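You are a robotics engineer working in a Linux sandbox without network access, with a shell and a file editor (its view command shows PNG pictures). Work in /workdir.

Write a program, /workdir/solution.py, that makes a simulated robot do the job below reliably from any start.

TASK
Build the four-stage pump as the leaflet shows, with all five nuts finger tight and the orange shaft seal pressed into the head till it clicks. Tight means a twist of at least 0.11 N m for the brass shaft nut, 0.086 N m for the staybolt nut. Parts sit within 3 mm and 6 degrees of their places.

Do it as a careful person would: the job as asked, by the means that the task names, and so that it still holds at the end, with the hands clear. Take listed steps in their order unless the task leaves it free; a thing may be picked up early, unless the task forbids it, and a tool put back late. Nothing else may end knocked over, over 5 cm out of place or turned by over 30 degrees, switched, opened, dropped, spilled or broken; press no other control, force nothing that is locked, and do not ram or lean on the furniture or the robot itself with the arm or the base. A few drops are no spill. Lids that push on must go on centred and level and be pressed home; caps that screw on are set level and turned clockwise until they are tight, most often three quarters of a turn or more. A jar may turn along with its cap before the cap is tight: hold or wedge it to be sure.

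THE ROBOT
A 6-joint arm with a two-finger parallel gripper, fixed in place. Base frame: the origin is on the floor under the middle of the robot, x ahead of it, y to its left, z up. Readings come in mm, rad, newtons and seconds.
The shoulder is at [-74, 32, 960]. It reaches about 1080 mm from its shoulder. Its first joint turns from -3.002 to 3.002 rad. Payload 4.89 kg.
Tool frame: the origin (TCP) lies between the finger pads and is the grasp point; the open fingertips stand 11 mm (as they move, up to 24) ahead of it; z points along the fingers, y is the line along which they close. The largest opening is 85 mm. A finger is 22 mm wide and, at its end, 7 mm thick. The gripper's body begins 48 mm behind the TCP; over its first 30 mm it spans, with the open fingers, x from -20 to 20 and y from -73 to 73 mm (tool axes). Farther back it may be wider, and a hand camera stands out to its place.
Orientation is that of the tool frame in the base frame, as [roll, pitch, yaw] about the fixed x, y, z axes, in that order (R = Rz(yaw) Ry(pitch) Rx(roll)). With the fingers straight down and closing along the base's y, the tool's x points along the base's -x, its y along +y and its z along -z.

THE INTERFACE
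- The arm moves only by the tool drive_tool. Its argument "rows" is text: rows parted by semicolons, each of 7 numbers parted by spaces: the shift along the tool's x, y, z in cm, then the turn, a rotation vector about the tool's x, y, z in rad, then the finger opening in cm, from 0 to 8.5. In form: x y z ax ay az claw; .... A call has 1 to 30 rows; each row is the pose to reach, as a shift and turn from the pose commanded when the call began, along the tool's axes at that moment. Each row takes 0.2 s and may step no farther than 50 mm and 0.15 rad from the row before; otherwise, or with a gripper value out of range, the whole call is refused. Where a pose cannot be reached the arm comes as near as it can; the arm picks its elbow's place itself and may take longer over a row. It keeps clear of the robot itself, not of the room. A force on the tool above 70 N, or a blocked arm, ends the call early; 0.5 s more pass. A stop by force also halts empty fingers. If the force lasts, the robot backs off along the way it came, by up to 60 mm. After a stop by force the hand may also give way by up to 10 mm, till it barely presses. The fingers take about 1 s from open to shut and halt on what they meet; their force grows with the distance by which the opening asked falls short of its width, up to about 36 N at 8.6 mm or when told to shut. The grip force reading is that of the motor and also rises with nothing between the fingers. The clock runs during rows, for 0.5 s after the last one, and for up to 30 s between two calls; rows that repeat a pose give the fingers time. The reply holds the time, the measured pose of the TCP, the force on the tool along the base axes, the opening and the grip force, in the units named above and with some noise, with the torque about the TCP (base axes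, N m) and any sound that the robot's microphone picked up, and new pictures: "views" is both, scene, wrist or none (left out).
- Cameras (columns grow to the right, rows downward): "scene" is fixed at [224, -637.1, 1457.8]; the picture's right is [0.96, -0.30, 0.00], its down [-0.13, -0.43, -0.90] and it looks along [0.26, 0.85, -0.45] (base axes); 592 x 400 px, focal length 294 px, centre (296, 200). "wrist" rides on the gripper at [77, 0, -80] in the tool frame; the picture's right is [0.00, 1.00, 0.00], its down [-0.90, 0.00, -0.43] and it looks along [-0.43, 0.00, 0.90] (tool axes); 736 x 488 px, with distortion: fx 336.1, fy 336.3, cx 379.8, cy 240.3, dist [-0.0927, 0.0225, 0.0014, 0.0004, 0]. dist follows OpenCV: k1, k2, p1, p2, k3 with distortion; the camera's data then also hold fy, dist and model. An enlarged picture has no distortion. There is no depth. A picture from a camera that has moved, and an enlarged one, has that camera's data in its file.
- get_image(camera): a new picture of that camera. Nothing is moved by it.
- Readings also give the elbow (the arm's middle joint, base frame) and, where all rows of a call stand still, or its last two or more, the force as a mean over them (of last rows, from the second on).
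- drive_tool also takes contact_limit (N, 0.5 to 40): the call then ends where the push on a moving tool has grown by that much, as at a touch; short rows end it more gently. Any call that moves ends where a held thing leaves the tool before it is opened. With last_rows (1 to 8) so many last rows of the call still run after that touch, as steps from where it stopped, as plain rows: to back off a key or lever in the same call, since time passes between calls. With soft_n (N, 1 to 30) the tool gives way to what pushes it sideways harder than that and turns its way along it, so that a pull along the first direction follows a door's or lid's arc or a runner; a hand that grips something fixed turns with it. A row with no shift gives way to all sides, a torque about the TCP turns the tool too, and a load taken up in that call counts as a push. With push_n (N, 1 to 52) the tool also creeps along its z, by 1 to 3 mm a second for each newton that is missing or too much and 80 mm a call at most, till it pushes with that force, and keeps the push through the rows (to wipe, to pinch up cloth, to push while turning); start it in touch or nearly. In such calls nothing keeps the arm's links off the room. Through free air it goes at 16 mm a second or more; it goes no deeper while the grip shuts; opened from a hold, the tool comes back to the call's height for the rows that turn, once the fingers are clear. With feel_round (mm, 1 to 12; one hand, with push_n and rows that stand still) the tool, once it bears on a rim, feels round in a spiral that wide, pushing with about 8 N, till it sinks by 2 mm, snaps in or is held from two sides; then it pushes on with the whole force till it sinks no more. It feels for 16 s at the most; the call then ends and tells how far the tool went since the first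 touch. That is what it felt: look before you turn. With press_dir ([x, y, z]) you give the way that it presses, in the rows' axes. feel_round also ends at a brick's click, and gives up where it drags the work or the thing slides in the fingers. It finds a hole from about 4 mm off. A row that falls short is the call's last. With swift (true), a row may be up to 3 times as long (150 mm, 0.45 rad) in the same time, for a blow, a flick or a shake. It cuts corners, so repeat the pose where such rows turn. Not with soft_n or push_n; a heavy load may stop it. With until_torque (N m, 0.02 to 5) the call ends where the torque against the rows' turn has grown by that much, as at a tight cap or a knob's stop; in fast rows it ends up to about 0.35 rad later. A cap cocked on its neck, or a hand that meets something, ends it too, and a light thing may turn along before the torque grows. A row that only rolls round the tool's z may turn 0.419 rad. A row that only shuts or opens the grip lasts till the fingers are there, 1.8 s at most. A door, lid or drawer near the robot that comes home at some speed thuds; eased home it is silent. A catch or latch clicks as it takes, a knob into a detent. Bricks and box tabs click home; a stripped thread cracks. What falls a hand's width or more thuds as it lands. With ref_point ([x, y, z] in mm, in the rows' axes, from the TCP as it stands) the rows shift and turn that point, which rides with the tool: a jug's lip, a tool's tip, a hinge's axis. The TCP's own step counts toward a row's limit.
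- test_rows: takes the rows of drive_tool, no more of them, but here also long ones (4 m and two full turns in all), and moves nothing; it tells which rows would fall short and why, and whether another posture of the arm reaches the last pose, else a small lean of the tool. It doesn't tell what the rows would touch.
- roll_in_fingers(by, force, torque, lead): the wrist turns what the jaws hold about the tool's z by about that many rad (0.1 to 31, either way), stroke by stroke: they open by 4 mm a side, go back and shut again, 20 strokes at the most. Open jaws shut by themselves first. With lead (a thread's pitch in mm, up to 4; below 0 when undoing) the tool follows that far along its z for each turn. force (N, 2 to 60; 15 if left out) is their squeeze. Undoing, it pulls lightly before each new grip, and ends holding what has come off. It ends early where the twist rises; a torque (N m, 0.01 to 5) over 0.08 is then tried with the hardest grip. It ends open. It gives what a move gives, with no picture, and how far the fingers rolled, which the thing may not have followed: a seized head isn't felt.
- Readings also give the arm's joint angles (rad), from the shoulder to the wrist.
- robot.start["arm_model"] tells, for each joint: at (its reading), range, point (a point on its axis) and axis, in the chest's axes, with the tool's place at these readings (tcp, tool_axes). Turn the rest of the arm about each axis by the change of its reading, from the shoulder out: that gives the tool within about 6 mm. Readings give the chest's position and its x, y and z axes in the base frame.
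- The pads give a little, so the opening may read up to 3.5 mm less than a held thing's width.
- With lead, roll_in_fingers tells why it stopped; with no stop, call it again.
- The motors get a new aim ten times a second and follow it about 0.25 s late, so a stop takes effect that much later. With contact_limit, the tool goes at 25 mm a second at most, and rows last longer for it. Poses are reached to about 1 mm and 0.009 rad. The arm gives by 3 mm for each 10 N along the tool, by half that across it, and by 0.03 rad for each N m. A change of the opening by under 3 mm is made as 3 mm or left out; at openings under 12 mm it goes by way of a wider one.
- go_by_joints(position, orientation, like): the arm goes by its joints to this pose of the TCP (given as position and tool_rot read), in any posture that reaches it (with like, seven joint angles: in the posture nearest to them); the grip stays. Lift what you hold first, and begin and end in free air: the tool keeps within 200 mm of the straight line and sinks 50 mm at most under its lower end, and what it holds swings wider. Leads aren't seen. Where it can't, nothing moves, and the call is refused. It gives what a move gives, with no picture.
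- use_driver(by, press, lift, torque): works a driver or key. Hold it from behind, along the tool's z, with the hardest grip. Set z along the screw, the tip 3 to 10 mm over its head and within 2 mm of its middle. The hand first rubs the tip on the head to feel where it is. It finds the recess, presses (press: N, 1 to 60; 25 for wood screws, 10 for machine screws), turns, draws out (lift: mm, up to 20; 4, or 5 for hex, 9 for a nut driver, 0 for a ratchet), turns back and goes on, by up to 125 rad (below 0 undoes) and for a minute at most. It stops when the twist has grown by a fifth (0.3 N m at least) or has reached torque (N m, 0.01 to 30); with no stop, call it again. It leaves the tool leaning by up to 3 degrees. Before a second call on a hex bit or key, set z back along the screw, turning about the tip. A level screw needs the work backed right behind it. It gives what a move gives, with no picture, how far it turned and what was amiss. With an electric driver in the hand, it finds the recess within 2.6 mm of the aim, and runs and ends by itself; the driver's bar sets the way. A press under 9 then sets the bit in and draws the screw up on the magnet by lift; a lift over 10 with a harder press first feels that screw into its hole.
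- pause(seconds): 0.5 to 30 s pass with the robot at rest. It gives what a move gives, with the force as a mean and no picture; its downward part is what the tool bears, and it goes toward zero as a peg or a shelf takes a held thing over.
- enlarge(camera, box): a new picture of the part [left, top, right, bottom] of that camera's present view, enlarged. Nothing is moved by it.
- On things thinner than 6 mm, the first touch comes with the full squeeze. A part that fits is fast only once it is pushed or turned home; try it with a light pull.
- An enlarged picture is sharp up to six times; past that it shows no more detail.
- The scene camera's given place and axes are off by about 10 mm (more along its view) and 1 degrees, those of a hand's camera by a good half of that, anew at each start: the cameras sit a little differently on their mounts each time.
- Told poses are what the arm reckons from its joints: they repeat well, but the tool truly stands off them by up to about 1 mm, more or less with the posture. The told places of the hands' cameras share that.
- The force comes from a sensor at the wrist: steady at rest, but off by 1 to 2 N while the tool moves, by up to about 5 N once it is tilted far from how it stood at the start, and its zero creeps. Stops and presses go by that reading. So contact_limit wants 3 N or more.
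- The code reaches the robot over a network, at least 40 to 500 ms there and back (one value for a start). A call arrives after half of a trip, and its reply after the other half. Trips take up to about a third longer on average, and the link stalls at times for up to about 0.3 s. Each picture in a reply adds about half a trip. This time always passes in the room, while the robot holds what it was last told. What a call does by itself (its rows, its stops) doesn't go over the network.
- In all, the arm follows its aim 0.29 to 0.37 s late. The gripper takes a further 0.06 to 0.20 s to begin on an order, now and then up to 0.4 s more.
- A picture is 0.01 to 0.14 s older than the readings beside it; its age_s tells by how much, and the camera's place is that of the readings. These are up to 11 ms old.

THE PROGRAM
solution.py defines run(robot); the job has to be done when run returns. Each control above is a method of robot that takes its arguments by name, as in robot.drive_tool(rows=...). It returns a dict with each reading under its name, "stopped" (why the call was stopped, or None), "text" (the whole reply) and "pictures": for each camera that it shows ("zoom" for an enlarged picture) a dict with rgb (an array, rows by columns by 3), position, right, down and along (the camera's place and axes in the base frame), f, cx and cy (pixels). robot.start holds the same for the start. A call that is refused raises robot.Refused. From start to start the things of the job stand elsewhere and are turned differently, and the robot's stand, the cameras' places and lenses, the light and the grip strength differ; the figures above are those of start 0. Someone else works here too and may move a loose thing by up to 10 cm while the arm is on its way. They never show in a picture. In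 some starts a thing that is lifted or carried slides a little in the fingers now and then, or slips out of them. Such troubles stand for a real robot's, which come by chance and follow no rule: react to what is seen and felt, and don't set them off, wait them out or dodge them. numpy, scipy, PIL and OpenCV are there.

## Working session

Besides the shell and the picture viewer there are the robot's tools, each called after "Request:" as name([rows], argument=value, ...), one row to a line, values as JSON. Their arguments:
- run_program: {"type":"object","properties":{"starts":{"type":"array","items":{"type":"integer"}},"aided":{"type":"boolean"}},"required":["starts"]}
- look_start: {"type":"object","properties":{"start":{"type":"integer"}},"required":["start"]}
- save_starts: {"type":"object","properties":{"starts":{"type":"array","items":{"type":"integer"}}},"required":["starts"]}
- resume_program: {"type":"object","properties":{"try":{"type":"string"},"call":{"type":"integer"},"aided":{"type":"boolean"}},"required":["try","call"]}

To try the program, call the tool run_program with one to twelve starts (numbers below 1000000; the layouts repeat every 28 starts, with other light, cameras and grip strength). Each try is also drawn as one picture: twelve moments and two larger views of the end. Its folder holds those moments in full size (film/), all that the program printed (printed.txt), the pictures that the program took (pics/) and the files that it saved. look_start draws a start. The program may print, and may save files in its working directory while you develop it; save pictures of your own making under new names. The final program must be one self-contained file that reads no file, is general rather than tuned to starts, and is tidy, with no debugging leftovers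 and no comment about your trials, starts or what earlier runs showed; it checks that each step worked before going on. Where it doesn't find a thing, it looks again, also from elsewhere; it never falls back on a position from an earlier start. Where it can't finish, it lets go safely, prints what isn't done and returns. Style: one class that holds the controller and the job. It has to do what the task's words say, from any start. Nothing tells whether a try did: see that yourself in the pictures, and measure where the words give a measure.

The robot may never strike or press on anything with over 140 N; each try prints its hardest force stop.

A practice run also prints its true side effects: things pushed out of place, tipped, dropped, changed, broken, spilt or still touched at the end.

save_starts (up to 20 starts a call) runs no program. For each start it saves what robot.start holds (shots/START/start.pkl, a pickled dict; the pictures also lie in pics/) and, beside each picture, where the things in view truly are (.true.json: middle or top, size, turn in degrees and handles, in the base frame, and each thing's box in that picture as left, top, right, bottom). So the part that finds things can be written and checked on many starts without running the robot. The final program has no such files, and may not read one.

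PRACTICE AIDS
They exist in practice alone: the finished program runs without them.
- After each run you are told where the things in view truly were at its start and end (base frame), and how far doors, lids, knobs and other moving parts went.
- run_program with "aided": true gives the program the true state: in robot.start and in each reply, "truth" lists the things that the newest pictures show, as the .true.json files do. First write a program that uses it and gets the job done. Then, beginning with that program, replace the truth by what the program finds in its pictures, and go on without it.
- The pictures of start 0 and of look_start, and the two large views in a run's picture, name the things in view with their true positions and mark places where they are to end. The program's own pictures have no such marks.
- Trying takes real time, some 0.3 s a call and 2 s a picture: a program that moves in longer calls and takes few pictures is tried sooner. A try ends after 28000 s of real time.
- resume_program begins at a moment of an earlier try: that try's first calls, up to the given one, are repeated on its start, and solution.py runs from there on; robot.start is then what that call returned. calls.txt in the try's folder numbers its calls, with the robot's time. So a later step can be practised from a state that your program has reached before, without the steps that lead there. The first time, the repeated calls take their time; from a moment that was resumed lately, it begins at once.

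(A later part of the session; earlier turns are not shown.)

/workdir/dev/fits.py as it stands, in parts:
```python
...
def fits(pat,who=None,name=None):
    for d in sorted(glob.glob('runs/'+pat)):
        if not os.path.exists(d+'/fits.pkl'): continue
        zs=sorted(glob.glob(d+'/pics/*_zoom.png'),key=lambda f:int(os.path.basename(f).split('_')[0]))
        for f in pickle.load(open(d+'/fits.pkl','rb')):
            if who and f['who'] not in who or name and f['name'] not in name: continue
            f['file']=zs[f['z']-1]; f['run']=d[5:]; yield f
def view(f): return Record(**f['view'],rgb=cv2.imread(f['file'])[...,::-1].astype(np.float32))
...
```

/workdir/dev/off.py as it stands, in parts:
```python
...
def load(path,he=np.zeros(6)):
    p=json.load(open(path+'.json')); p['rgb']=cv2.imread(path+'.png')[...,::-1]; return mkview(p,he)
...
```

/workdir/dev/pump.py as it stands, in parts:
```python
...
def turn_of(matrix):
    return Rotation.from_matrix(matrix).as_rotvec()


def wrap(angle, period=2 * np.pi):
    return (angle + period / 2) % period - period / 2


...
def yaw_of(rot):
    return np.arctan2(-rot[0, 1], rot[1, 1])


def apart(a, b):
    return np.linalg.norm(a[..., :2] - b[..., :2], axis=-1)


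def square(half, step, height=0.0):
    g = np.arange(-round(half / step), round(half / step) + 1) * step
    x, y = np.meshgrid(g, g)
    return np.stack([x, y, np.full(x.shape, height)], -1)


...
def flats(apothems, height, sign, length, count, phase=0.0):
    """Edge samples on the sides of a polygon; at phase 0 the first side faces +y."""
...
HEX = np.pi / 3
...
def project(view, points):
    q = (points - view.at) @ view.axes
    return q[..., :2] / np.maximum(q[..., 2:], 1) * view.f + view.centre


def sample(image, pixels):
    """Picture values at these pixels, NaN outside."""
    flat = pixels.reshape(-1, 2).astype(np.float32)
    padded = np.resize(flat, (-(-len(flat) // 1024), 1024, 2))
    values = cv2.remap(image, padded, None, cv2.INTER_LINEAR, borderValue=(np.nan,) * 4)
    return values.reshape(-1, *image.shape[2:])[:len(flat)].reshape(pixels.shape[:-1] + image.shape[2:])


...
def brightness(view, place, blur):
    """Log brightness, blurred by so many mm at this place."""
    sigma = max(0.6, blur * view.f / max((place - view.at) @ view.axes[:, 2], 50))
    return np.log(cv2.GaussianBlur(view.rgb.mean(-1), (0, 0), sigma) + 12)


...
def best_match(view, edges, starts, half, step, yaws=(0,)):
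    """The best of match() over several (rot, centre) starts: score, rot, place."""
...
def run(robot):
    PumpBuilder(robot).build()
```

View /workdir/out/a.jpg

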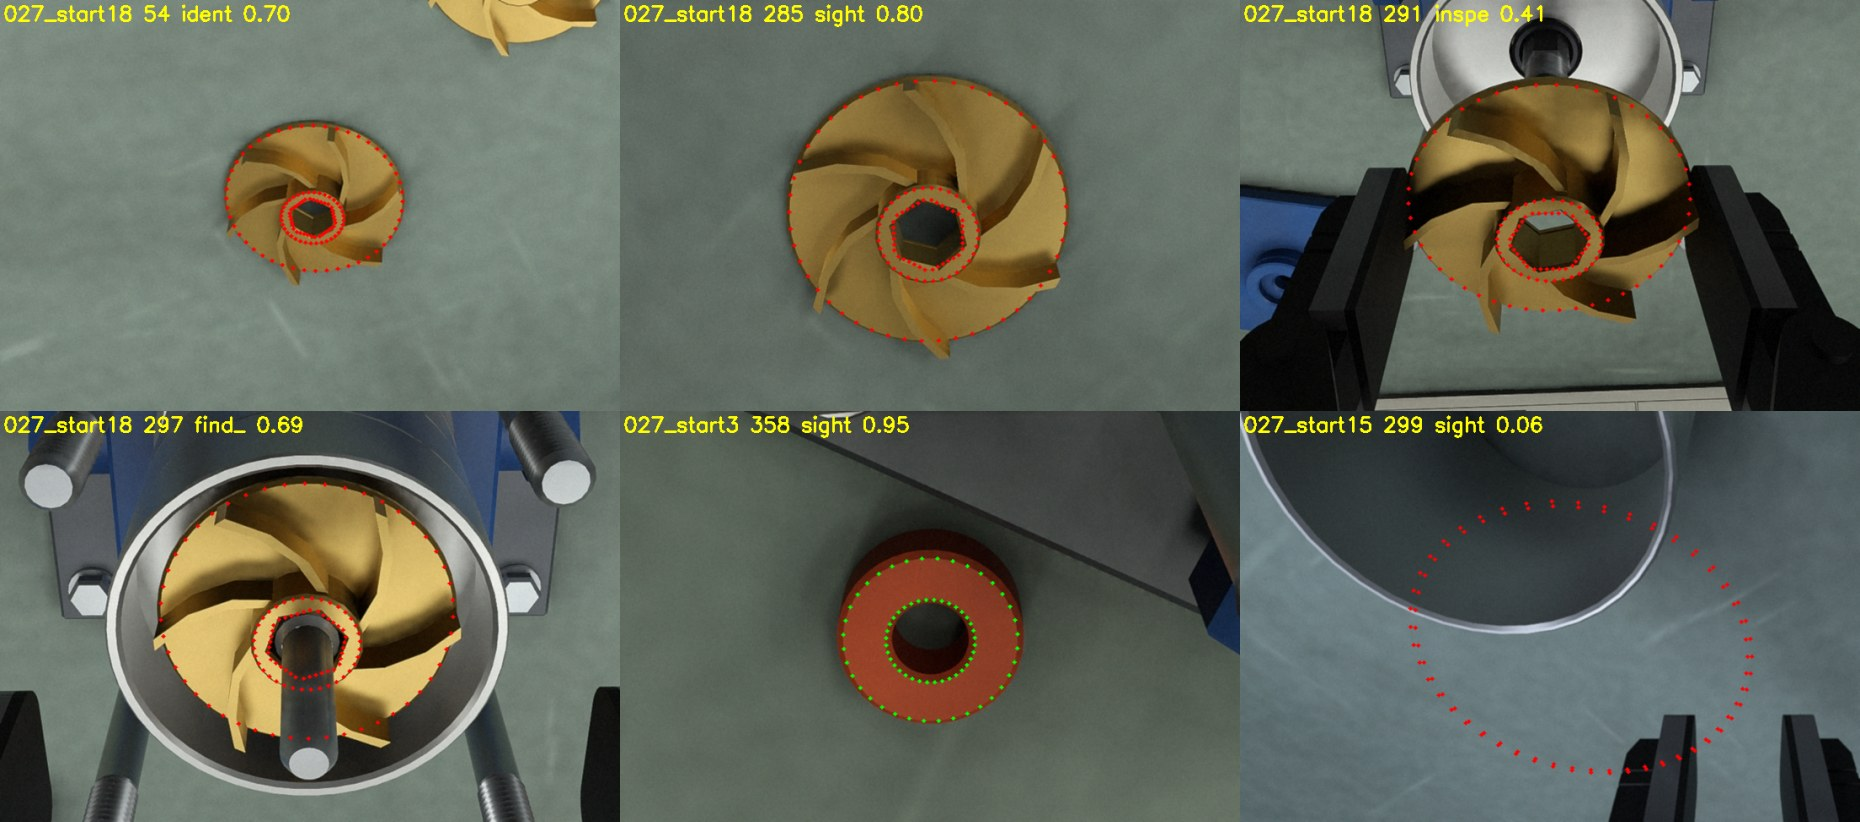

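```bash
cd /workdir && ls shots/18/pics; python3 -c "
import json;d=json.load(open('/workdir/shots/18/pics/000_scene.true.json'));print(str(d)[:500])"; cat > dev/t15.py <<'E'
import sys; sys.path.insert(0,'dev')
from fits import *
import json
def truth(run):
    s=int(run.split('start')[1])%28; T=[]
    for f in glob.glob(f'shots/{s}/pics/*.true.json'):
        d=json.load(open(f)); T+=d['things'] if isinstance(d,dict) else d
    return T
def hexturn(v,rot,place,step=0.15):
    cells=square(8.4,step,11.7)
    flat=sample(brightness(v,place,step),project(v,cells@rot.T+place))
    gy,gx=np.gradient(flat); g=np.nan_to_num(gx+1j*gy); r=np.hypot(cells[...,0],cells[...,1])
    rad=(cells[...,0]+1j*cells[...,1])/np.maximum(r,1e-6)
    w=np.abs(g)**2/(np.abs(g)**2+0.04**2)*(r>6)*(r<8.4)*(abs((g/np.maximum(abs(g),1e-9)*rad.conj()).real)>0.8)
    z=(w*np.exp(6j*np.angle(g))).sum()
    return np.angle(z)/6, abs(z)/w.sum()
HEXE=flats([6.75]*6,11.7,-1,7,10,HEX/2)
def scan(v,rot,place):
    s,r,p=best_match(v,HEXE,[(rot,place)],0.6,0.2,np.arange(-HEX/2,HEX/2,0.035))
    return turn_of(rot.T@r)[2],s
R={}
for f in fits('02[27]_*',['sight','identify','inspect_load','find_on_pump'],['impeller']):
    if f['res'][0]<0.4: continue
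    v=view(f); _,rot,place=f['res']; a,q=hexturn(v,rot,place); b,s=scan(v,rot,place)
    if f['who'] in('sight','identify'):
        T=[t for t in truth(f['run']) if 'impeller' in t['name'] and apart(np.array(t['centre']),place)<4]
        if not T: continue
        ref=np.radians(T[0].get('turn',T[0].get('yaw',0)))
    elif f['who']=='find_on_pump': ref=f['base'][1]
    else: ref=yaw_of(rot)
    e=[np.degrees(wrap(yaw_of(rot)+d-ref,HEX)) for d in (0,a,b)]
    R.setdefault(f['who'],[]).append([*e,q,s,f['n'],int(f['run'].split('start')[1])])
for k,v in R.items():
    v=np.array(v); print(k,len(v)); print(' p0',v[:,:5].min(0),'\n p10',np.percentile(v[:,:5],10,0),'\n med',np.median(v[:,:5],0),'\n p90',np.percentile(v[:,:5],90,0),'\n max',v[:,:5].max(0))
    print(v[(abs(v[:,:3]-np.median(v[:,:3],0))>4).any(1)][:12])
E
python3 dev/t15.py
```

```text
000_scene.json
000_scene.png
000_scene.true.json
000_wrist.json
000_wrist.png
000_wrist.true.json
{'time_s': 0.0, 'things': [{'name': 'stage chamber', 'centre': [431.0, 672.0, 753.0], 'size': [76.0, 76.0, 25.0], 'yaw': 128.0, 'tilt': 0, 'foot_top_z': [740.0, 765.0], 'box': [204, 242, 228, 265]}, {'name': 'stage impeller', 'centre': [504.0, 277.0, 746.0], 'size': [58.0, 58.0, 12.0], 'yaw': 26.0, 'tilt': 0, 'foot_top_z': [740.0, 752.0], 'box': [307, 203, 322, 215]}, {'name': 'stage chamber', 'centre': [189.0, 750.0, 753.0], 'size': [76.0, 76.0, 25.0], 'yaw': 40.0, 'tilt': 0, 'foot_top_z': [740
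identify 98
 p0 [-29.96 -29.99 -29.98   0.63   0.61] 
 p10 [-29.43 -29.9  -29.61   0.7    0.92] 
 med [-19.47  29.39  28.59   0.78   0.98] 
 p90 [29.47 29.9  29.78  0.82  0.99] 
 max [29.96 29.99 29.98  0.84  0.99]
[[-29.27  29.8  -29.19   0.82   0.99  30.     0.  ]
 [ 29.81  29.52  29.89   0.79   0.99  31.     0.  ]
 [ 22.66 -29.91 -29.24   0.76   0.96  58.     0.  ]
 [ 25.93  29.79 -29.97   0.69   0.94  32.     1.  ]
 [-24.19 -29.57  29.87   0.68   0.76  33.     1.  ]
 [ 28.34 -29.82  28.42   0.68   0.93  54.     1.  ]
 [-29.96 -29.88 -29.88   0.7    0.94  55.     1.  ]
 [ 28.32 -29.87 -29.6    0.83   0.99  31.    10.  ]
 [ 29.77 -29.71  29.85   0.82   0.98  32.    10.  ]
 [ 23.18 -29.93  29.27   0.78   0.97  33.    10.  ]
 [-26.04  29.87 -29.97   0.8    0.98  54.    10.  ]
 [ 27.63  29.54  29.72   0.83   0.99  30.     2.  ]]
sight 96
 p0 [-29.96 -29.98 -29.95   0.7    0.68] 
 p10 [-29.78 -29.9  -29.74   0.77   0.96] 
 med [26.1  29.4  28.14  0.82  0.99] 
 p90 [29.63 29.89 29.74  0.84  0.99] 
 max [29.97 29.99 29.99  0.86  0.99]
[[-29.65  29.8  -29.57   0.81   0.99  76.     0.  ]
 [-29.72  29.46 -29.64   0.82   0.99 125.     0.  ]
 [-27.5  -29.96 -29.43   0.83   0.99 176.     0.  ]
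 [-27.95 -29.76 -29.87   0.79   0.93 236.     0.  ]
 [-26.83 -29.3  -28.75   0.79   0.97 124.     1.  ]
 [ 27.9  -29.56  29.98   0.8    0.97 229.     1.  ]
 [ 28.6  -29.9  -29.32   0.84   0.96  87.    10.  ]
 [-28.19 -29.88  29.88   0.82   0.98 133.    10.  ]
 [-27.82  29.78 -29.74   0.86   0.96 182.    10.  ]
 [ 29.16 -29.57  29.24   0.85   0.97 239.    10.  ]
 [-29.81 -29.66 -29.73   0.82   0.98  79.    21.  ]
 [ 26.62 -29.85 -29.29   0.8    0.98 153.    21.  ]]
inspect_load 97
 p0 [ 0.   -5.79 -5.94  0.69  0.66] 
 p10 [ 0.   -1.32  0.08  0.72  0.7 ] 
 med [0.   0.04 0.08 0.75 0.88] 
 p90 [0.   2.96 4.09 0.81 0.97] 
 max [ 0.   13.41 12.11  0.83  0.98]
[[  0.     2.82   4.09   0.74   0.7  215.     3.  ]
 [  0.     2.81   4.09   0.75   0.77  81.     4.  ]
 [  0.     5.92   6.1    0.73   0.73 136.     6.  ]
 [  0.     4.47   4.09   0.72   0.66 143.     6.  ]
 [  0.    -5.79  -5.94   0.69   0.83 287.     8.  ]
 [  0.    -2.26  -3.93   0.75   0.88 283.    11.  ]
 [  0.     3.71   4.09   0.72   0.74 129.    13.  ]
 [  0.     2.91   4.09   0.77   0.87  81.    15.  ]
 [  0.     5.26   6.1    0.77   0.84 250.    16.  ]
 [  0.     4.97   6.1    0.72   0.96 134.    18.  ]
 [  0.    13.41  12.11   0.73   0.84 291.    18.  ]
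 [  0.     5.32   4.09   0.74   0.9  205.    20.  ]]
find_on_pump 145
 p0 [-9.26 -3.4  -3.45  0.33  0.56] 
 p10 [-0.69 -0.9  -0.66  0.39  0.59] 
 med [0.54 0.63 0.62 0.48 0.69] 
 p90 [10.94 10.41 10.84  0.51  0.83] 
 max [20.13 10.73 12.7   0.59  0.85]
[[ -1.52  -3.4   -3.45   0.43   0.6  137.     8.  ]
 [  6.49  -0.23  -1.45   0.46   0.7  281.    12.  ]
 [  6.86   0.53  -1.08   0.41   0.7  239.    14.  ]
 [ -9.26  -1.99   0.85   0.45   0.6  145.    16.  ]
 [ -1.47  -2.07  -3.4    0.48   0.7  256.    16.  ]
 [  7.74  -0.31  -0.2    0.48   0.69 246.    17.  ]
 [ 19.2    9.82  11.26   0.5    0.84 297.    18.  ]
 [ 10.39  10.31  10.47   0.48   0.81 299.    18.  ]
 [ 15.7   10.42  11.77   0.48   0.82 301.    18.  ]
 [ 10.58  10.22  10.66   0.49   0.83 303.    18.  ]
 [ 10.6   10.26  10.68   0.49   0.81 305.    18.  ]
 [ 10.5   10.24  10.58   0.49   0.82 308.    18.  ]]
```

```bash
cd /workdir && cat dev/pump.py | sed -n 1,520p
```

```text
"""Builds the four-stage pump. Lengths are in mm, angles in rad, poses in the base frame.

The hand camera is calibrated on the pump base, the loose parts are found by their edges, and each
is picked up, measured in the fingers, put on and checked. A part's place is the middle of its underside.
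"""
from types import SimpleNamespace as Record

import cv2
import numpy as np
from scipy.ndimage import maximum_filter, maximum_filter1d
from scipy.optimize import least_squares
from scipy.spatial.transform import Rotation

EYE = np.eye(3)
UP = EYE[2]


def turn(vector):
    return Rotation.from_rotvec(vector).as_matrix()


def turn_of(matrix):
    return Rotation.from_matrix(matrix).as_rotvec()


def wrap(angle, period=2 * np.pi):
    return (angle + period / 2) % period - period / 2


def upright(yaw, lean=0.0):
    """Tool pointing down, its camera on the side opposite to yaw; lean tips the fingers toward yaw."""
    return turn(UP * yaw) @ np.diag([-1.0, 1.0, -1.0]) @ turn([0, -lean, 0])


def yaw_of(rot):
    return np.arctan2(-rot[0, 1], rot[1, 1])


def apart(a, b):
    return np.linalg.norm(a[..., :2] - b[..., :2], axis=-1)


def square(half, step, height=0.0):
    g = np.arange(-round(half / step), round(half / step) + 1) * step
    x, y = np.meshgrid(g, g)
    return np.stack([x, y, np.full(x.shape, height)], -1)


def ring(radius, height, count=36, at=(0, 0)):
    a = (np.arange(count) + 0.5) * 2 * np.pi / count
    return np.stack([np.cos(a), np.sin(a), 0 * a], 1) * radius + [*at, height]


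def circle(radius, height, sign, count=36, at=(0, 0)):
    """Edge samples (point, way to the bright side); sign 1 is bright inside."""
    return np.hstack([ring(radius, height, count, at), ring(-sign, 0, count)])


def flats(apothems, height, sign, length, count, phase=0.0):
    """Edge samples on the sides of a polygon; at phase 0 the first side faces +y."""
    rows = []
    for k, apothem in enumerate(apothems):
        rot = turn(UP * (phase + 2 * np.pi * k / len(apothems)))
        rows += [[*rot @ [x, apothem, height], *-sign * rot[:, 1]] for x in np.linspace(-length / 2, length / 2, count)]
    return np.array(rows)


def part_kind(edges, radius, height, width, depth, early, cell, period=0.0, spin=0.175, offset=0.0, lead=0.0,
              channels=(0, 1, 2), light=(-9, 9), warmth=(-0.3, 0.3)):
    """A kind of part.

    width: the opening that holds it; depth: the fingertips' height over its underside; offset: the grip's
    distance from its axis; early: how far above its seat the carrying ends; cell, spin: steps of the search
    in a picture; period: its symmetry; lead: its thread's pitch; light, warmth: its tint against the bench.
    """
    return Record(edges=np.vstack(edges), radius=radius, height=height, width=width, depth=depth, early=early, cell=cell,
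                  period=period, yaws=np.arange(0, period, spin) if period else np.zeros(1), offset=offset, lead=lead,
                  channels=list(channels), light=light, warmth=warmth)


HEX = np.pi / 3
CORNERS = [(40, 40), (-40, 40), (40, -40), (-40, -40)]
SPIGOT = np.vstack([circle(38.35, 46.9, 1, 48), circle(35.5, 46.9, -1, 48)])
BASE = np.vstack([SPIGOT, *(circle(3.75, 153.5, 1, 16, at) for at in CORNERS), circle(3.2, 170.8, 1, 16),
                  flats([75.1, 80.1] * 2, 8.9, -1, 130, 14)])
BOSS = np.vstack([circle(19.1, 24.5, 1), circle(13.15, 24.5, -1)])
KINDS = {
    "head": part_kind([BOSS, flats([51.25] * 4, 10.8, 1, 80, 10), *(circle(6.25, 10.8, -1, 12, at) for at in CORNERS)],
                      radius=70, height=25, width=40, depth=14, early=0, cell=0.7, period=np.pi / 2, spin=0.03,
                      channels=[2], warmth=(-9, -0.2)),
    "jacket": part_kind([circle(41.9, 91.1, 1, 48), circle(40.8, 91.1, -1, 48)],
                        radius=43, height=91, width=3.6, depth=75, early=17, cell=0.6, offset=41.8, warmth=(-0.5, 0.5)),
    "chamber": part_kind([circle(37.65, 24.4, 1, 48), circle(35.85, 24.4, -1, 48), circle(11.25, 3, -1)],
                         radius=38, height=25, width=76, depth=7, early=0, cell=0.7, warmth=(-0.5, 0.5)),
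    "impeller": part_kind([flats([6.75] * 6, 11.7, -1, 6, 6, HEX / 2), circle(9.85, 11.7, 1), circle(28.25, 2.2, 1, 48)],
                          radius=29, height=12, width=56.7, depth=1, early=19, cell=0.6, period=HEX, warmth=(0.05, 9)),
    "seal": part_kind([circle(11.2, 10, 1), circle(5.7, 10, -1)],
                      radius=12, height=10, width=23.9, depth=3, early=5, cell=0.5, channels=[0], warmth=(0.6, 9)),
    "shaft nut": part_kind([flats([8.85] * 6, 11, 1, 8, 6), circle(7.0, 11, -1)],
                           radius=11, height=11, width=18.7, depth=2, early=10.4, cell=0.5, period=HEX, lead=1.75,
                           warmth=(0.18, 9)),
    "sleeve": part_kind([circle(9.5, 10, 1), circle(8.15, 10, -1)],
                        radius=10.5, height=10, width=20.8, depth=2, early=0, cell=0.45, light=(-9, -0.2)),
    "staybolt nut": part_kind([flats([7.85] * 6, 9.6, 1, 7, 6), circle(6.05, 9.6, -1)],
                              radius=10, height=10, width=16.9, depth=2, early=8, cell=0.5, period=HEX, lead=1.5,
                              light=(-0.7, 9)),
}
STAGE = [("chamber", 43.5), ("impeller", 50), ("sleeve", 62)]
STEPS = ([(name, (0, 0, height + 22 * stage)) for stage in range(4) for name, height in STAGE][:-1]
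         + [("shaft nut", (0, 0, 128)), ("jacket", (0, 0, 43.5)), ("head", (0, 0, 133))]
         + [("staybolt nut", (*CORNERS[k], 144)) for k in (0, 3, 1, 2)] + [("seal", (0, 0, 153))])
STATIONS = [(0, 30), (-340, 30), (340, 30), (-170, 150), (170, 150), (-170, -90), (170, -90),
            (-520, 150), (520, 150), (-520, -90), (520, -90)]
SHAFT_TOP = 171
NUT_TORQUE = 0.2
USUAL_BENCH = 740.0
CAMERA_AT = np.array([77.0, 0.0, -80.0])
WRIST_BACK, WRIST_ASIDE, ARM_LINK, ARM_REACH = 242, 136, 408, 913
MAP_HALF, MAP_CELL = 900, 2


def fingertip(opening):
    """How far the fingertips stand ahead of the TCP."""
    return np.sqrt(57.15 ** 2 - (opening / 2 - 5.2) ** 2) - 32.2


def hand_outline(opening):
    """Points on the fingers, their links, the gripper's body and the camera, in tool axes."""
    tip, half = fingertip(opening), opening / 2
    levels = [(tip, 11, half, half + 7.5), (tip - 6, 11, half, half + 13.5), (tip - 34, 13, half, half + 15),
              (tip - 42, 15, half, half + 32), (-48, 19, 0, 55 + 0.22 * opening), (-68, 20, 0, 64 + 0.11 * opening)]
    points = [(x, side * y, z) for z, wide, inner, outer in levels for x in (-wide, 0, wide) for side in (-1, 1)
              for y in np.linspace(inner, outer, int((outer - inner) / 9) + 2)]
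    points += [(x, y, -80) for x in (-54, -46, 70, 77, 84, 91, 98) for y in range(-14, 15, 7)] + [(98, 0, -100), (54, 0, -105)]
    return np.vstack([points, *(ring(39, z, 32) for z in (-92, -120, -150, -180))])


def gaps(points, blocks):
    """How far each point lies beside and above each block (x, y, yaw, half length, half width, rounding, top)."""
    local = ((points[:, 0] + 1j * points[:, 1])[:, None] - blocks[:, 0] - 1j * blocks[:, 1]) * np.exp(-1j * blocks[:, 2])
    beside = np.hypot(np.maximum(abs(local.real) - blocks[:, 3], 0), np.maximum(abs(local.imag) - blocks[:, 4], 0))
    return beside - blocks[:, 5], points[:, 2:] - blocks[:, 6]


def project(view, points):
    q = (points - view.at) @ view.axes
    return q[..., :2] / np.maximum(q[..., 2:], 1) * view.f + view.centre


def sample(image, pixels):
    """Picture values at these pixels, NaN outside."""
    flat = pixels.reshape(-1, 2).astype(np.float32)
    padded = np.resize(flat, (-(-len(flat) // 1024), 1024, 2))
    values = cv2.remap(image, padded, None, cv2.INTER_LINEAR, borderValue=(np.nan,) * 4)
    return values.reshape(-1, *image.shape[2:])[:len(flat)].reshape(pixels.shape[:-1] + image.shape[2:])


def in_channels(view, kind):
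    return Record(**{**vars(view), "rgb": view.rgb[..., kind.channels]})


def edges_seen(view, kind, rot, place):
    """A kind's edges; for a dark part also its outline against the lighter ground, as seen from this camera."""
    if kind.light[1] > 0:
        return kind.edges
    outline = circle(kind.radius, 1, -1, 48)
    outline[outline[:, 3:] @ rot.T @ (view.at - place) < 0, 2] = kind.height - 1
    return np.vstack([kind.edges, outline])


def brightness(view, place, blur):
    """Log brightness, blurred by so many mm at this place."""
    sigma = max(0.6, blur * view.f / max((place - view.at) @ view.axes[:, 2], 50))
    return np.log(cv2.GaussianBlur(view.rgb.mean(-1), (0, 0), sigma) + 12)


def match(view, edges, rot, centre, half, step, yaws=(0,)):
    """How well the edges fit for each shift in the model's plane: scores, places, yaws."""
    image = brightness(view, centre, 0.6 * step)
    n = round(half / step)
    scores = np.zeros((len(yaws), 2 * n + 1, 2 * n + 1), np.float32)
    for height in np.unique(edges[:, 2]):
        level = edges[edges[:, 2] == height]
        m = int(np.hypot(level[:, 0], level[:, 1]).max() / step) + 2
        flat = sample(image, project(view, square((n + m) * step, step, height) @ rot.T + centre))
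        slope = np.dstack(np.gradient(flat)[::-1])
        slope = np.nan_to_num(slope / np.sqrt((slope ** 2).sum(-1, keepdims=True) + 0.05 ** 2))
        for k, yaw in enumerate(yaws):
            spin = turn(UP * yaw)[:2, :2]
            cells = np.rint(level[:, :2] @ spin.T / step).astype(int) + m
            kernel = np.zeros((2 * m + 1, 2 * m + 1, 2), np.float32)
            np.add.at(kernel, (cells[:, 1], cells[:, 0]), level[:, 3:5] @ spin.T)
            scores[k] += cv2.matchTemplate(slope, kernel, cv2.TM_CCORR)
    return scores.max(0) / len(edges), square(n * step, step) @ rot.T + centre, np.asarray(yaws)[scores.argmax(0)]


def best_match(view, edges, starts, half, step, yaws=(0,)):
    """The best of match() over several (rot, centre) starts: score, rot, place."""
    best = (-1, None, None)
    for rot, centre in starts:
        scores, places, angles = match(view, edges, rot, centre, half, step, yaws)
        i = np.unravel_index(scores.argmax(), scores.shape)
        if scores[i] > best[0]:
            best = (scores[i], rot @ turn(UP * angles[i]), places[i])
    return best


def trace(view, edges, rot, place, span):
    """For each edge sample the sight ray (camera axes) of the picture's edge near it, and its weight."""
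    points, normals = edges[:, :3] @ rot.T + place, edges[:, 3:] @ rot.T
    steps = np.linspace(-span, span, 21)
    gap = max(span / 5, 0.8 * np.linalg.norm(place - view.at) / view.f)
    image = brightness(view, place, 0.6 * gap)
    ahead, behind = (sample(image, project(view, points[:, None] + normals[:, None] * (steps + side)[:, None]))
                     for side in (gap, -gap))
    rise = np.nan_to_num(ahead - behind)
    peaks = np.zeros(rise.shape, bool)
    peaks[:, 1:-1] = (rise[:, 1:-1] > rise[:, :-2]) & (rise[:, 1:-1] >= rise[:, 2:]) & (rise[:, 1:-1] > 0)
    merit = peaks * rise / np.hypot(rise, 0.15) * (1 - 0.6 * (steps / span) ** 2)
    rows, k = np.arange(len(edges)), np.clip(merit.argmax(1), 1, 19)
    a, b, c = (rise[rows, k + j] for j in (-1, 0, 1))
    shift = steps[k] + np.clip(0.5 * (c - a) / np.maximum(2 * b - a - c, 1e-6), -1, 1) * span / 10
    rays = (points + normals * shift[:, None] - view.at) @ view.axes
    return rays, np.maximum(merit[rows, k], 0)


def misfit(at, axes, edges, rot, place, rays):
    """Distances between the model's edges and the sight rays."""
    across = np.cross(np.cross(edges[:, 3:], UP) @ rot.T, rays @ axes.T)
    return ((edges[:, :3] @ rot.T + place - at) * across).sum(1) / np.linalg.norm(across, axis=1)


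def softened(errors, weights, scale):
    return errors / scale / (1 + (errors / scale) ** 2) ** 0.35 * weights


def refine(view, edges, rot, place, leeway, spans, axes=EYE):
    """Fit a pose to the picture; leeway is the expected error of its shifts along and turns about these axes."""
    leeway, x = np.array(leeway, float), np.zeros(6)

    def pose(x):
        return turn(axes @ (x[3:] * leeway[3:])) @ rot, place + axes @ (x[:3] * leeway[:3])

    def errors(x):
        return np.r_[softened(misfit(view.at, view.axes, edges, *pose(x), rays), weights, span / 5), x]

    for span in spans:
        rays, weights = trace(view, edges, *pose(x), span)
        weights = weights * np.sqrt(40 / len(edges))
        x = least_squares(errors, x, method="lm", max_nfev=150).x
    return trace(view, edges, *pose(x), spans[-1])[1].mean(), *pose(x)


def fit_part(view, kind, starts, half, yaws, leeway, axes=EYE):
    """Search for a part round these starts and fit its pose: score, rot, place."""
    view, edges = in_channels(view, kind), edges_seen(view, kind, *starts[0])
    score, rot, place = best_match(view, edges, starts, half, kind.cell, yaws)
    return score, *refine(view, edges, rot, place, np.array(leeway) * [1, 1, 1, 1, 1, kind.period > 0], (1.0, 0.5), axes)[1:]


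def tint_suits(view, kind, place):
    """Whether the thing at this place differs from its surroundings as this kind does."""
    inside = np.vstack([ring(share * min(kind.radius, 43), kind.height) for share in (0.6, 0.72, 0.85)])
    inside, around = (np.log(sample(view.rgb, project(view, points + place)) + 8)
                      for points in (inside, ring(kind.radius + 9, 0)))
    inside, around = (values[~np.isnan(values[:, 0])] for values in (inside, around))
    if not len(inside) or not len(around):
        return False
    tint = inside - np.median(around, 0)
    light, warmth = np.median(tint.mean(1)), np.percentile(tint[:, 0] - tint[:, 2], 75)
    return kind.light[0] < light < kind.light[1] and kind.warmth[0] < warmth < kind.warmth[1]


def spot_parts(view, name, bench):
    """Places on the bench where the picture may show this kind of part, with their scores."""
    kind = KINDS[name]
    sight = view.axes @ np.r_[(np.array(view.rgb.shape[1::-1]) / 2 - view.centre) / view.f, 1]
    centre = view.at + sight * (bench + kind.height - view.at[2]) / sight[2] - kind.height * UP
    edges, yaws = (BOSS, (0,)) if name == "head" else (edges_seen(view, kind, EYE, centre), kind.yaws)
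    scores, places, _ = match(in_channels(view, kind), edges, EYE, centre, 165, kind.cell, yaws)
    peaks = (scores == maximum_filter(scores, 31)) & (scores > (0.24 if name in ("sleeve", "jacket") else 0.4))
    return [(score, name, place) for score, place in zip(scores[peaks], places[peaks]) if tint_suits(view, kind, place)]


def ring_mean(image, inner, outer, step):
    distance = np.linalg.norm(square(outer, step), axis=-1)
    kernel = ((distance >= inner) & (distance <= outer)).astype(np.float32)
    return cv2.filter2D(image, -1, kernel / kernel.sum())


def spot_base(view, bench):
    """The score and place of what looks most like a bright ring on a blue block."""
    places = square(650, 2) + [*(view.at + 500 * view.axes[:, 2])[:2], bench]
    rgb = np.nan_to_num(sample(view.rgb, project(view, places + 46 * UP)))
    blue = np.clip(((rgb[..., 2] - rgb[..., 0]) / (rgb.sum(-1) + 30) - 0.06) / 0.08, 0, 1)
    red = np.log(rgb[..., 0] + 20)
    ridge = np.tanh(np.maximum(cv2.GaussianBlur(red, (0, 0), 0.6) - cv2.medianBlur(red, 5), 0) / 0.15)
    scores = (ring_mean(blue, 14, 31, 2) * ring_mean(blue, 42, 50, 2)
              * (ring_mean(ridge, 35, 38.6, 2) - ring_mean(ridge, 24, 32, 2)))
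    i = np.unravel_index(scores.argmax(), scores.shape)
    return scores[i], places[i]


def bare_patch(view, places, near):
    """Which of these map cells belong to the plain, unbroken surface that fills most of the near ones."""
    shade = np.log(sample(cv2.GaussianBlur(view.rgb, (0, 0), 1.0), project(view, places)) + 12)
    plain = np.hypot(*np.gradient(shade, axis=(0, 1))).max(-1) < 0.035
    labels = cv2.connectedComponents(cv2.erode(plain.astype(np.uint8), np.ones((3, 3), np.uint8)), connectivity=4)[1]
    return labels == 1 + np.bincount(labels[near], minlength=2)[1:].argmax()


def distance_from(cells):
    return cv2.distanceTransform((~cells).astype(np.uint8), cv2.DIST_L2, 5) * MAP_CELL


class PumpBuilder:
    """The controller and the job. A RuntimeError is a setback that is tried again; a LookupError ends the job."""

    def __init__(self, robot):
        self.robot = robot
        self.steps, self.on_pump, self.capped, self.clicked = list(STEPS), False, False, False
        start = robot.start
        self.read(start)
        self.aim = self.position, self.rot
        self.opening = min(start["gripper_width"], 85.0)
        self.shoulder = np.array(start["chest position"]) + start["arm_model"]["point"][0]
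        lens = start["pictures"]["wrist"]
        self.lens = Record(f=lens["f"], centre=np.array([lens["cx"], lens["cy"]]), size=lens["rgb"].shape[1::-1],
                           axes=self.rot.T @ np.array([lens["right"], lens["down"], lens["along"]]).T)
        self.mount_error = np.zeros(6)
        self.base, self.yaw = None, 0.0
        self.bare = np.zeros(square(MAP_HALF, MAP_CELL).shape[:2], bool)
        self.bench_cells, self.scenery = np.zeros((0, 3)), []
        self.parts, self.held, self.last_seen = [], None, None

    # Moving

    def read(self, reply):
        self.reply = reply
        self.clicked |= "snap" in reply["text"]
        self.position = np.array(reply["position"], float)
        self.rot = Rotation.from_euler("xyz", reply["tool_rot"]).as_matrix()
        return reply

    def polar(self, point):
        x, y = point[:2] - self.shoulder[:2]
        return np.hypot(x, y), np.arctan2(y, x)

    def at_polar(self, radius, azimuth, height):
        return np.array([*self.shoulder[:2] + radius * np.array([np.cos(azimuth), np.sin(azimuth)]), height])

    def heading(self, point):
        """The direction of the arm's plane with the wrist over this point."""
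        radius, azimuth = self.polar(point)
        return azimuth - np.arcsin(min(WRIST_ASIDE / radius, 1))

    def overreach(self, place, rot):
        return np.linalg.norm(place - WRIST_BACK * rot[:, 2] - self.shoulder) - ARM_REACH

    def rows(self, poses):
        (place, rot), swing, rows = self.aim, np.zeros(3), []
        for p, r in poses:
            short = turn_of(rot.T @ r)
            long = short * (1 - 2 * np.pi / max(np.linalg.norm(short), 1e-6))
            swing = short if np.linalg.norm(short - swing) <= np.linalg.norm(long - swing) else long
            rows.append(" ".join(f"{v:.5f}" for v in [*(p - place) @ rot / 10, *swing, self.opening / 10]))
        return ";".join(rows)

    def drive(self, waypoints, step=45.0, rest=1, **options):
        """Go through the poses in straight legs; False if the robot stopped on the way."""
        poses, (place, rot) = [], self.aim
        for p, r in waypoints:
            swing = turn_of(rot.T @ r)
            count = int(max(np.linalg.norm(p - place) / step, np.linalg.norm(swing) / 0.135)) + 1
            poses += [(place + (p - place) * k / count, rot @ turn(swing * k / count)) for k in range(1, count + 1)]
            place, rot = p, r
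        for first in range(0, len(poses), 24):
            batch = poses[first:first + 24]
            place, rot = batch[-1]
            reply = self.read(self.robot.drive_tool(rows=self.rows(batch + batch[-1:] * rest), **options))
            arrived = not reply["stopped"] and np.linalg.norm(place - self.position) < 8
            if arrived:
                self.aim = (place + self.position) / 2, turn(0.3 * turn_of(self.rot @ rot.T)) @ rot
            else:
                self.aim = self.position, self.rot
            self.check_hold()
            if not arrived:
                return False
        return True

    def settle(self, place, rot):
        """Close in on a pose nearby."""
        for _ in range(3):
            self.drive([(place, rot)])
            if apart(place, self.position) < 0.4:
                break

    def grip(self, opening):
        self.opening = opening
        self.read(self.robot.drive_tool(rows=self.rows([self.aim] * 3)))

    def rise(self, height, step=45.0):
        if height > self.position[2]:
            self.drive([(np.r_[self.aim[0][:2], height], self.aim[1])], step)

    def arc(self, goal, rot):
        """Poses from here to the goal, swung round the robot's column with the wrist kept unwound."""
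        (radius, azimuth), (new_radius, new_azimuth) = self.polar(self.position), self.polar(goal)
        joints, heading = self.reply["joint angles"], self.heading(goal)
        wound = joints[0] - joints[-1]
        yaw, new_yaw = wound + wrap(yaw_of(self.rot) - wound), heading + wrap(yaw_of(rot) - heading)
        tilt, new_tilt = turn_of(upright(yaw).T @ self.rot), turn_of(upright(new_yaw).T @ rot)
        count = int(max(apart(goal, self.position) / 36, abs(new_yaw - yaw) / 0.12)) + 1
        mixed = np.linspace([radius, azimuth, self.position[2], yaw, *tilt],
                            [new_radius, new_azimuth, goal[2], new_yaw, *new_tilt], count + 1)
        return [(self.at_polar(*m[:3]), upright(m[3]) @ turn(m[4:])) for m in mixed]

    def blocks(self, without=None):
        """All that stands on the bench, as blocks for gaps()."""
        (x, y, bench), yaw = self.base, self.yaw
        tower = (52, 52, 0, bench + 156) if self.capped else (0, 0, 44, bench + 135)
        blocks = [(x, y, yaw, 75, 80, 0, bench + 16), (x, y, yaw, 52, 52, 0, bench + 47), (x, y, yaw, 20, 76, 0, bench + 45),
                  (x, y, yaw, *tower), (x, y, 0, 0, 0, 7, bench + SHAFT_TOP)]
        blocks += [(*self.on_base((*at, 0))[:2], 0, 0, 0, 5, bench + 154) for at in CORNERS]
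        for part in self.others(without):
            if part.name == "head":
                blocks += [(*part.place[:2], part.yaw, 44, 44, 8, bench + 11), (*part.place[:2], 0, 0, 0, 20, bench + 25)]
            else:
                blocks.append((*part.place[:2], 0, 0, 0, part.kind.radius, bench + part.kind.height))
        return np.array(blocks + self.scenery)

    def body(self, place, rot, outline):
        """The tool's outline at this pose, with the undersides of the wrist's housings and of the forearm."""
        wrist = place - WRIST_BACK * rot[:, 2]
        right = turn(UP * self.heading(wrist)) @ [0, -1, 0]
        inward = np.cross(rot[:, 2], right) / np.linalg.norm(np.cross(rot[:, 2], right))
        corner = wrist + 100 * inward
        forearm = corner + 127 * right
        bend = np.sqrt(max(ARM_LINK ** 2 - np.linalg.norm(forearm - self.shoulder) ** 2 / 4, 0))
        elbow = (forearm + self.shoulder) / 2 + 0.8 * bend * UP
        legs = [(wrist, corner + 30 * inward), (corner, forearm + 30 * right), (forearm, (forearm + 2 * elbow) / 3)]
        spine = np.vstack([np.linspace(a, b, 9) for a, b in legs])
        underside = np.vstack([ring(16, -54, 4), ring(35, -48, 7), ring(50, -28, 9)])
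        return np.vstack([outline @ rot.T + place, *(spine[:, None] + underside)])

    def clearance(self, place, rot, opening, blocks):
        return np.maximum(*gaps(self.body(place, rot, hand_outline(opening)), blocks)).min()

    def route(self, goal, rot):
        """The arc to the goal, raised over whatever hand or load would come near, and leaning where the arm is short."""
        outline, floor, blocks = hand_outline(self.opening), 110, self.blocks()
        if self.held:
            radius, floor = self.held.kind.radius, 35
            load = np.vstack([ring(radius, 0, 16), ring(radius / 2, 0, 8)]) @ self.held.rot.T + self.held.place
            outline = np.vstack([hand_outline(self.held.kind.width), load])
        poses, heights = self.arc(goal, rot), []
        for place, r in poses:
            points = self.body(place, r, outline)
            beside, above = gaps(points, blocks)
            lift = np.max(14 - above[beside < 20], initial=self.base[2] + floor - points[:, 2].min())
            heights.append(max(place[2] + lift, min(goal[2], self.position[2])))
        poses = [(np.r_[p[:2], z], r) for (p, r), z in zip(poses, maximum_filter1d(heights, 3))] + [(goal, rot)]
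        return [(p, turn(turn(UP * self.polar(p)[1]) @ [0, -max(self.overreach(p, r), 0) / 225, 0]) @ r) for p, r in poses]

    def travel(self, goal, rot):
        if not self.drive(self.route(goal, rot), 36.0 if self.held else 45.0):
            raise RuntimeError("the arm was stopped on its way")

    # Seeing

    def camera(self, at, axes):
        return at + axes @ self.mount_error[:3], axes @ turn(self.mount_error[3:])

    def look(self, points=None):
        """A picture of the hand camera, enlarged to hold these points."""
        size = np.array(self.lens.size)
        low, high = np.zeros(2), size
        if points is not None:
            at, axes = self.camera(self.position + self.rot @ CAMERA_AT, self.rot @ self.lens.axes)
            pixels = project(Record(at=at, axes=axes, f=self.lens.f, centre=self.lens.centre), points)
            extent = size * np.clip((np.ptp(pixels, axis=0) / size).max(), 1 / 6, 1)
            low = np.clip((pixels.min(0) + pixels.max(0) - extent) / 2, 0, size - extent)
            high = low + extent
        picture = self.robot.enlarge(camera="wrist", box=[int(v) for v in (*low, *high)])["pictures"]["zoom"]
        told = np.array(picture["position"], float), np.array([picture[k] for k in ("right", "down", "along")]).T
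        at, axes = self.camera(*told)
        return Record(rgb=picture["rgb"].astype(np.float32), told=told, at=at, axes=axes, f=picture["f"],
                      centre=np.array([picture["cx"], picture["cy"]]))

    def look_at_part(self, kind, place, margin=12, above=0):
        return self.look(np.vstack([ring(kind.radius + margin, z) for z in (max(kind.height - 25, 0), kind.height + above)]) + place)

    def look_at_base(self, place, margin):
        return self.look(np.vstack([ring(85 + margin, 8), ring(62 + margin, 153)]) + place)

    def base_rot(self):
        """The base's axes: x along its ports, y away from the robot."""
        return turn(UP * (self.yaw - np.pi / 2))

    def on_base(self, points):
        return np.asarray(points) @ self.base_rot().T + self.base

    def find_base(self):
        radius, azimuth = self.polar(self.position)
        for swing in (0, 0.6, -0.6, 1.2, -1.2):
            self.drive(self.arc(self.at_polar(radius, azimuth + swing, USUAL_BENCH + 400), upright(azimuth + swing)))
            view = self.look()
            score, place = max((spot_base(view, USUAL_BENCH + rise) for rise in (-40, -20, 0, 20, 40)), key=lambda s: s[0])
            if score > 0.12 and self.measure_base(place) and self.calibrate():
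                return
        raise LookupError("the pump base was not found")

    def measure_base(self, place):
        azimuth = self.polar(place)[1]
        self.drive(self.arc(place + 330 * UP, upright(azimuth)))
        view = self.look_at_base(place, 45)
        _, _, place = best_match(view, SPIGOT, [(EYE, place + rise * UP) for rise in range(-48, 49, 8)], 60, 1.2)
        sight = place + 46 * UP - view.at
        starts = [(EYE, place + sight / sight[2] * rise) for rise in (-8, -4, 0, 4, 8)]
        _, rot, place = best_match(view, BASE, starts, 3, 1.2, np.arange(0, np.pi / 2, 0.03))
```

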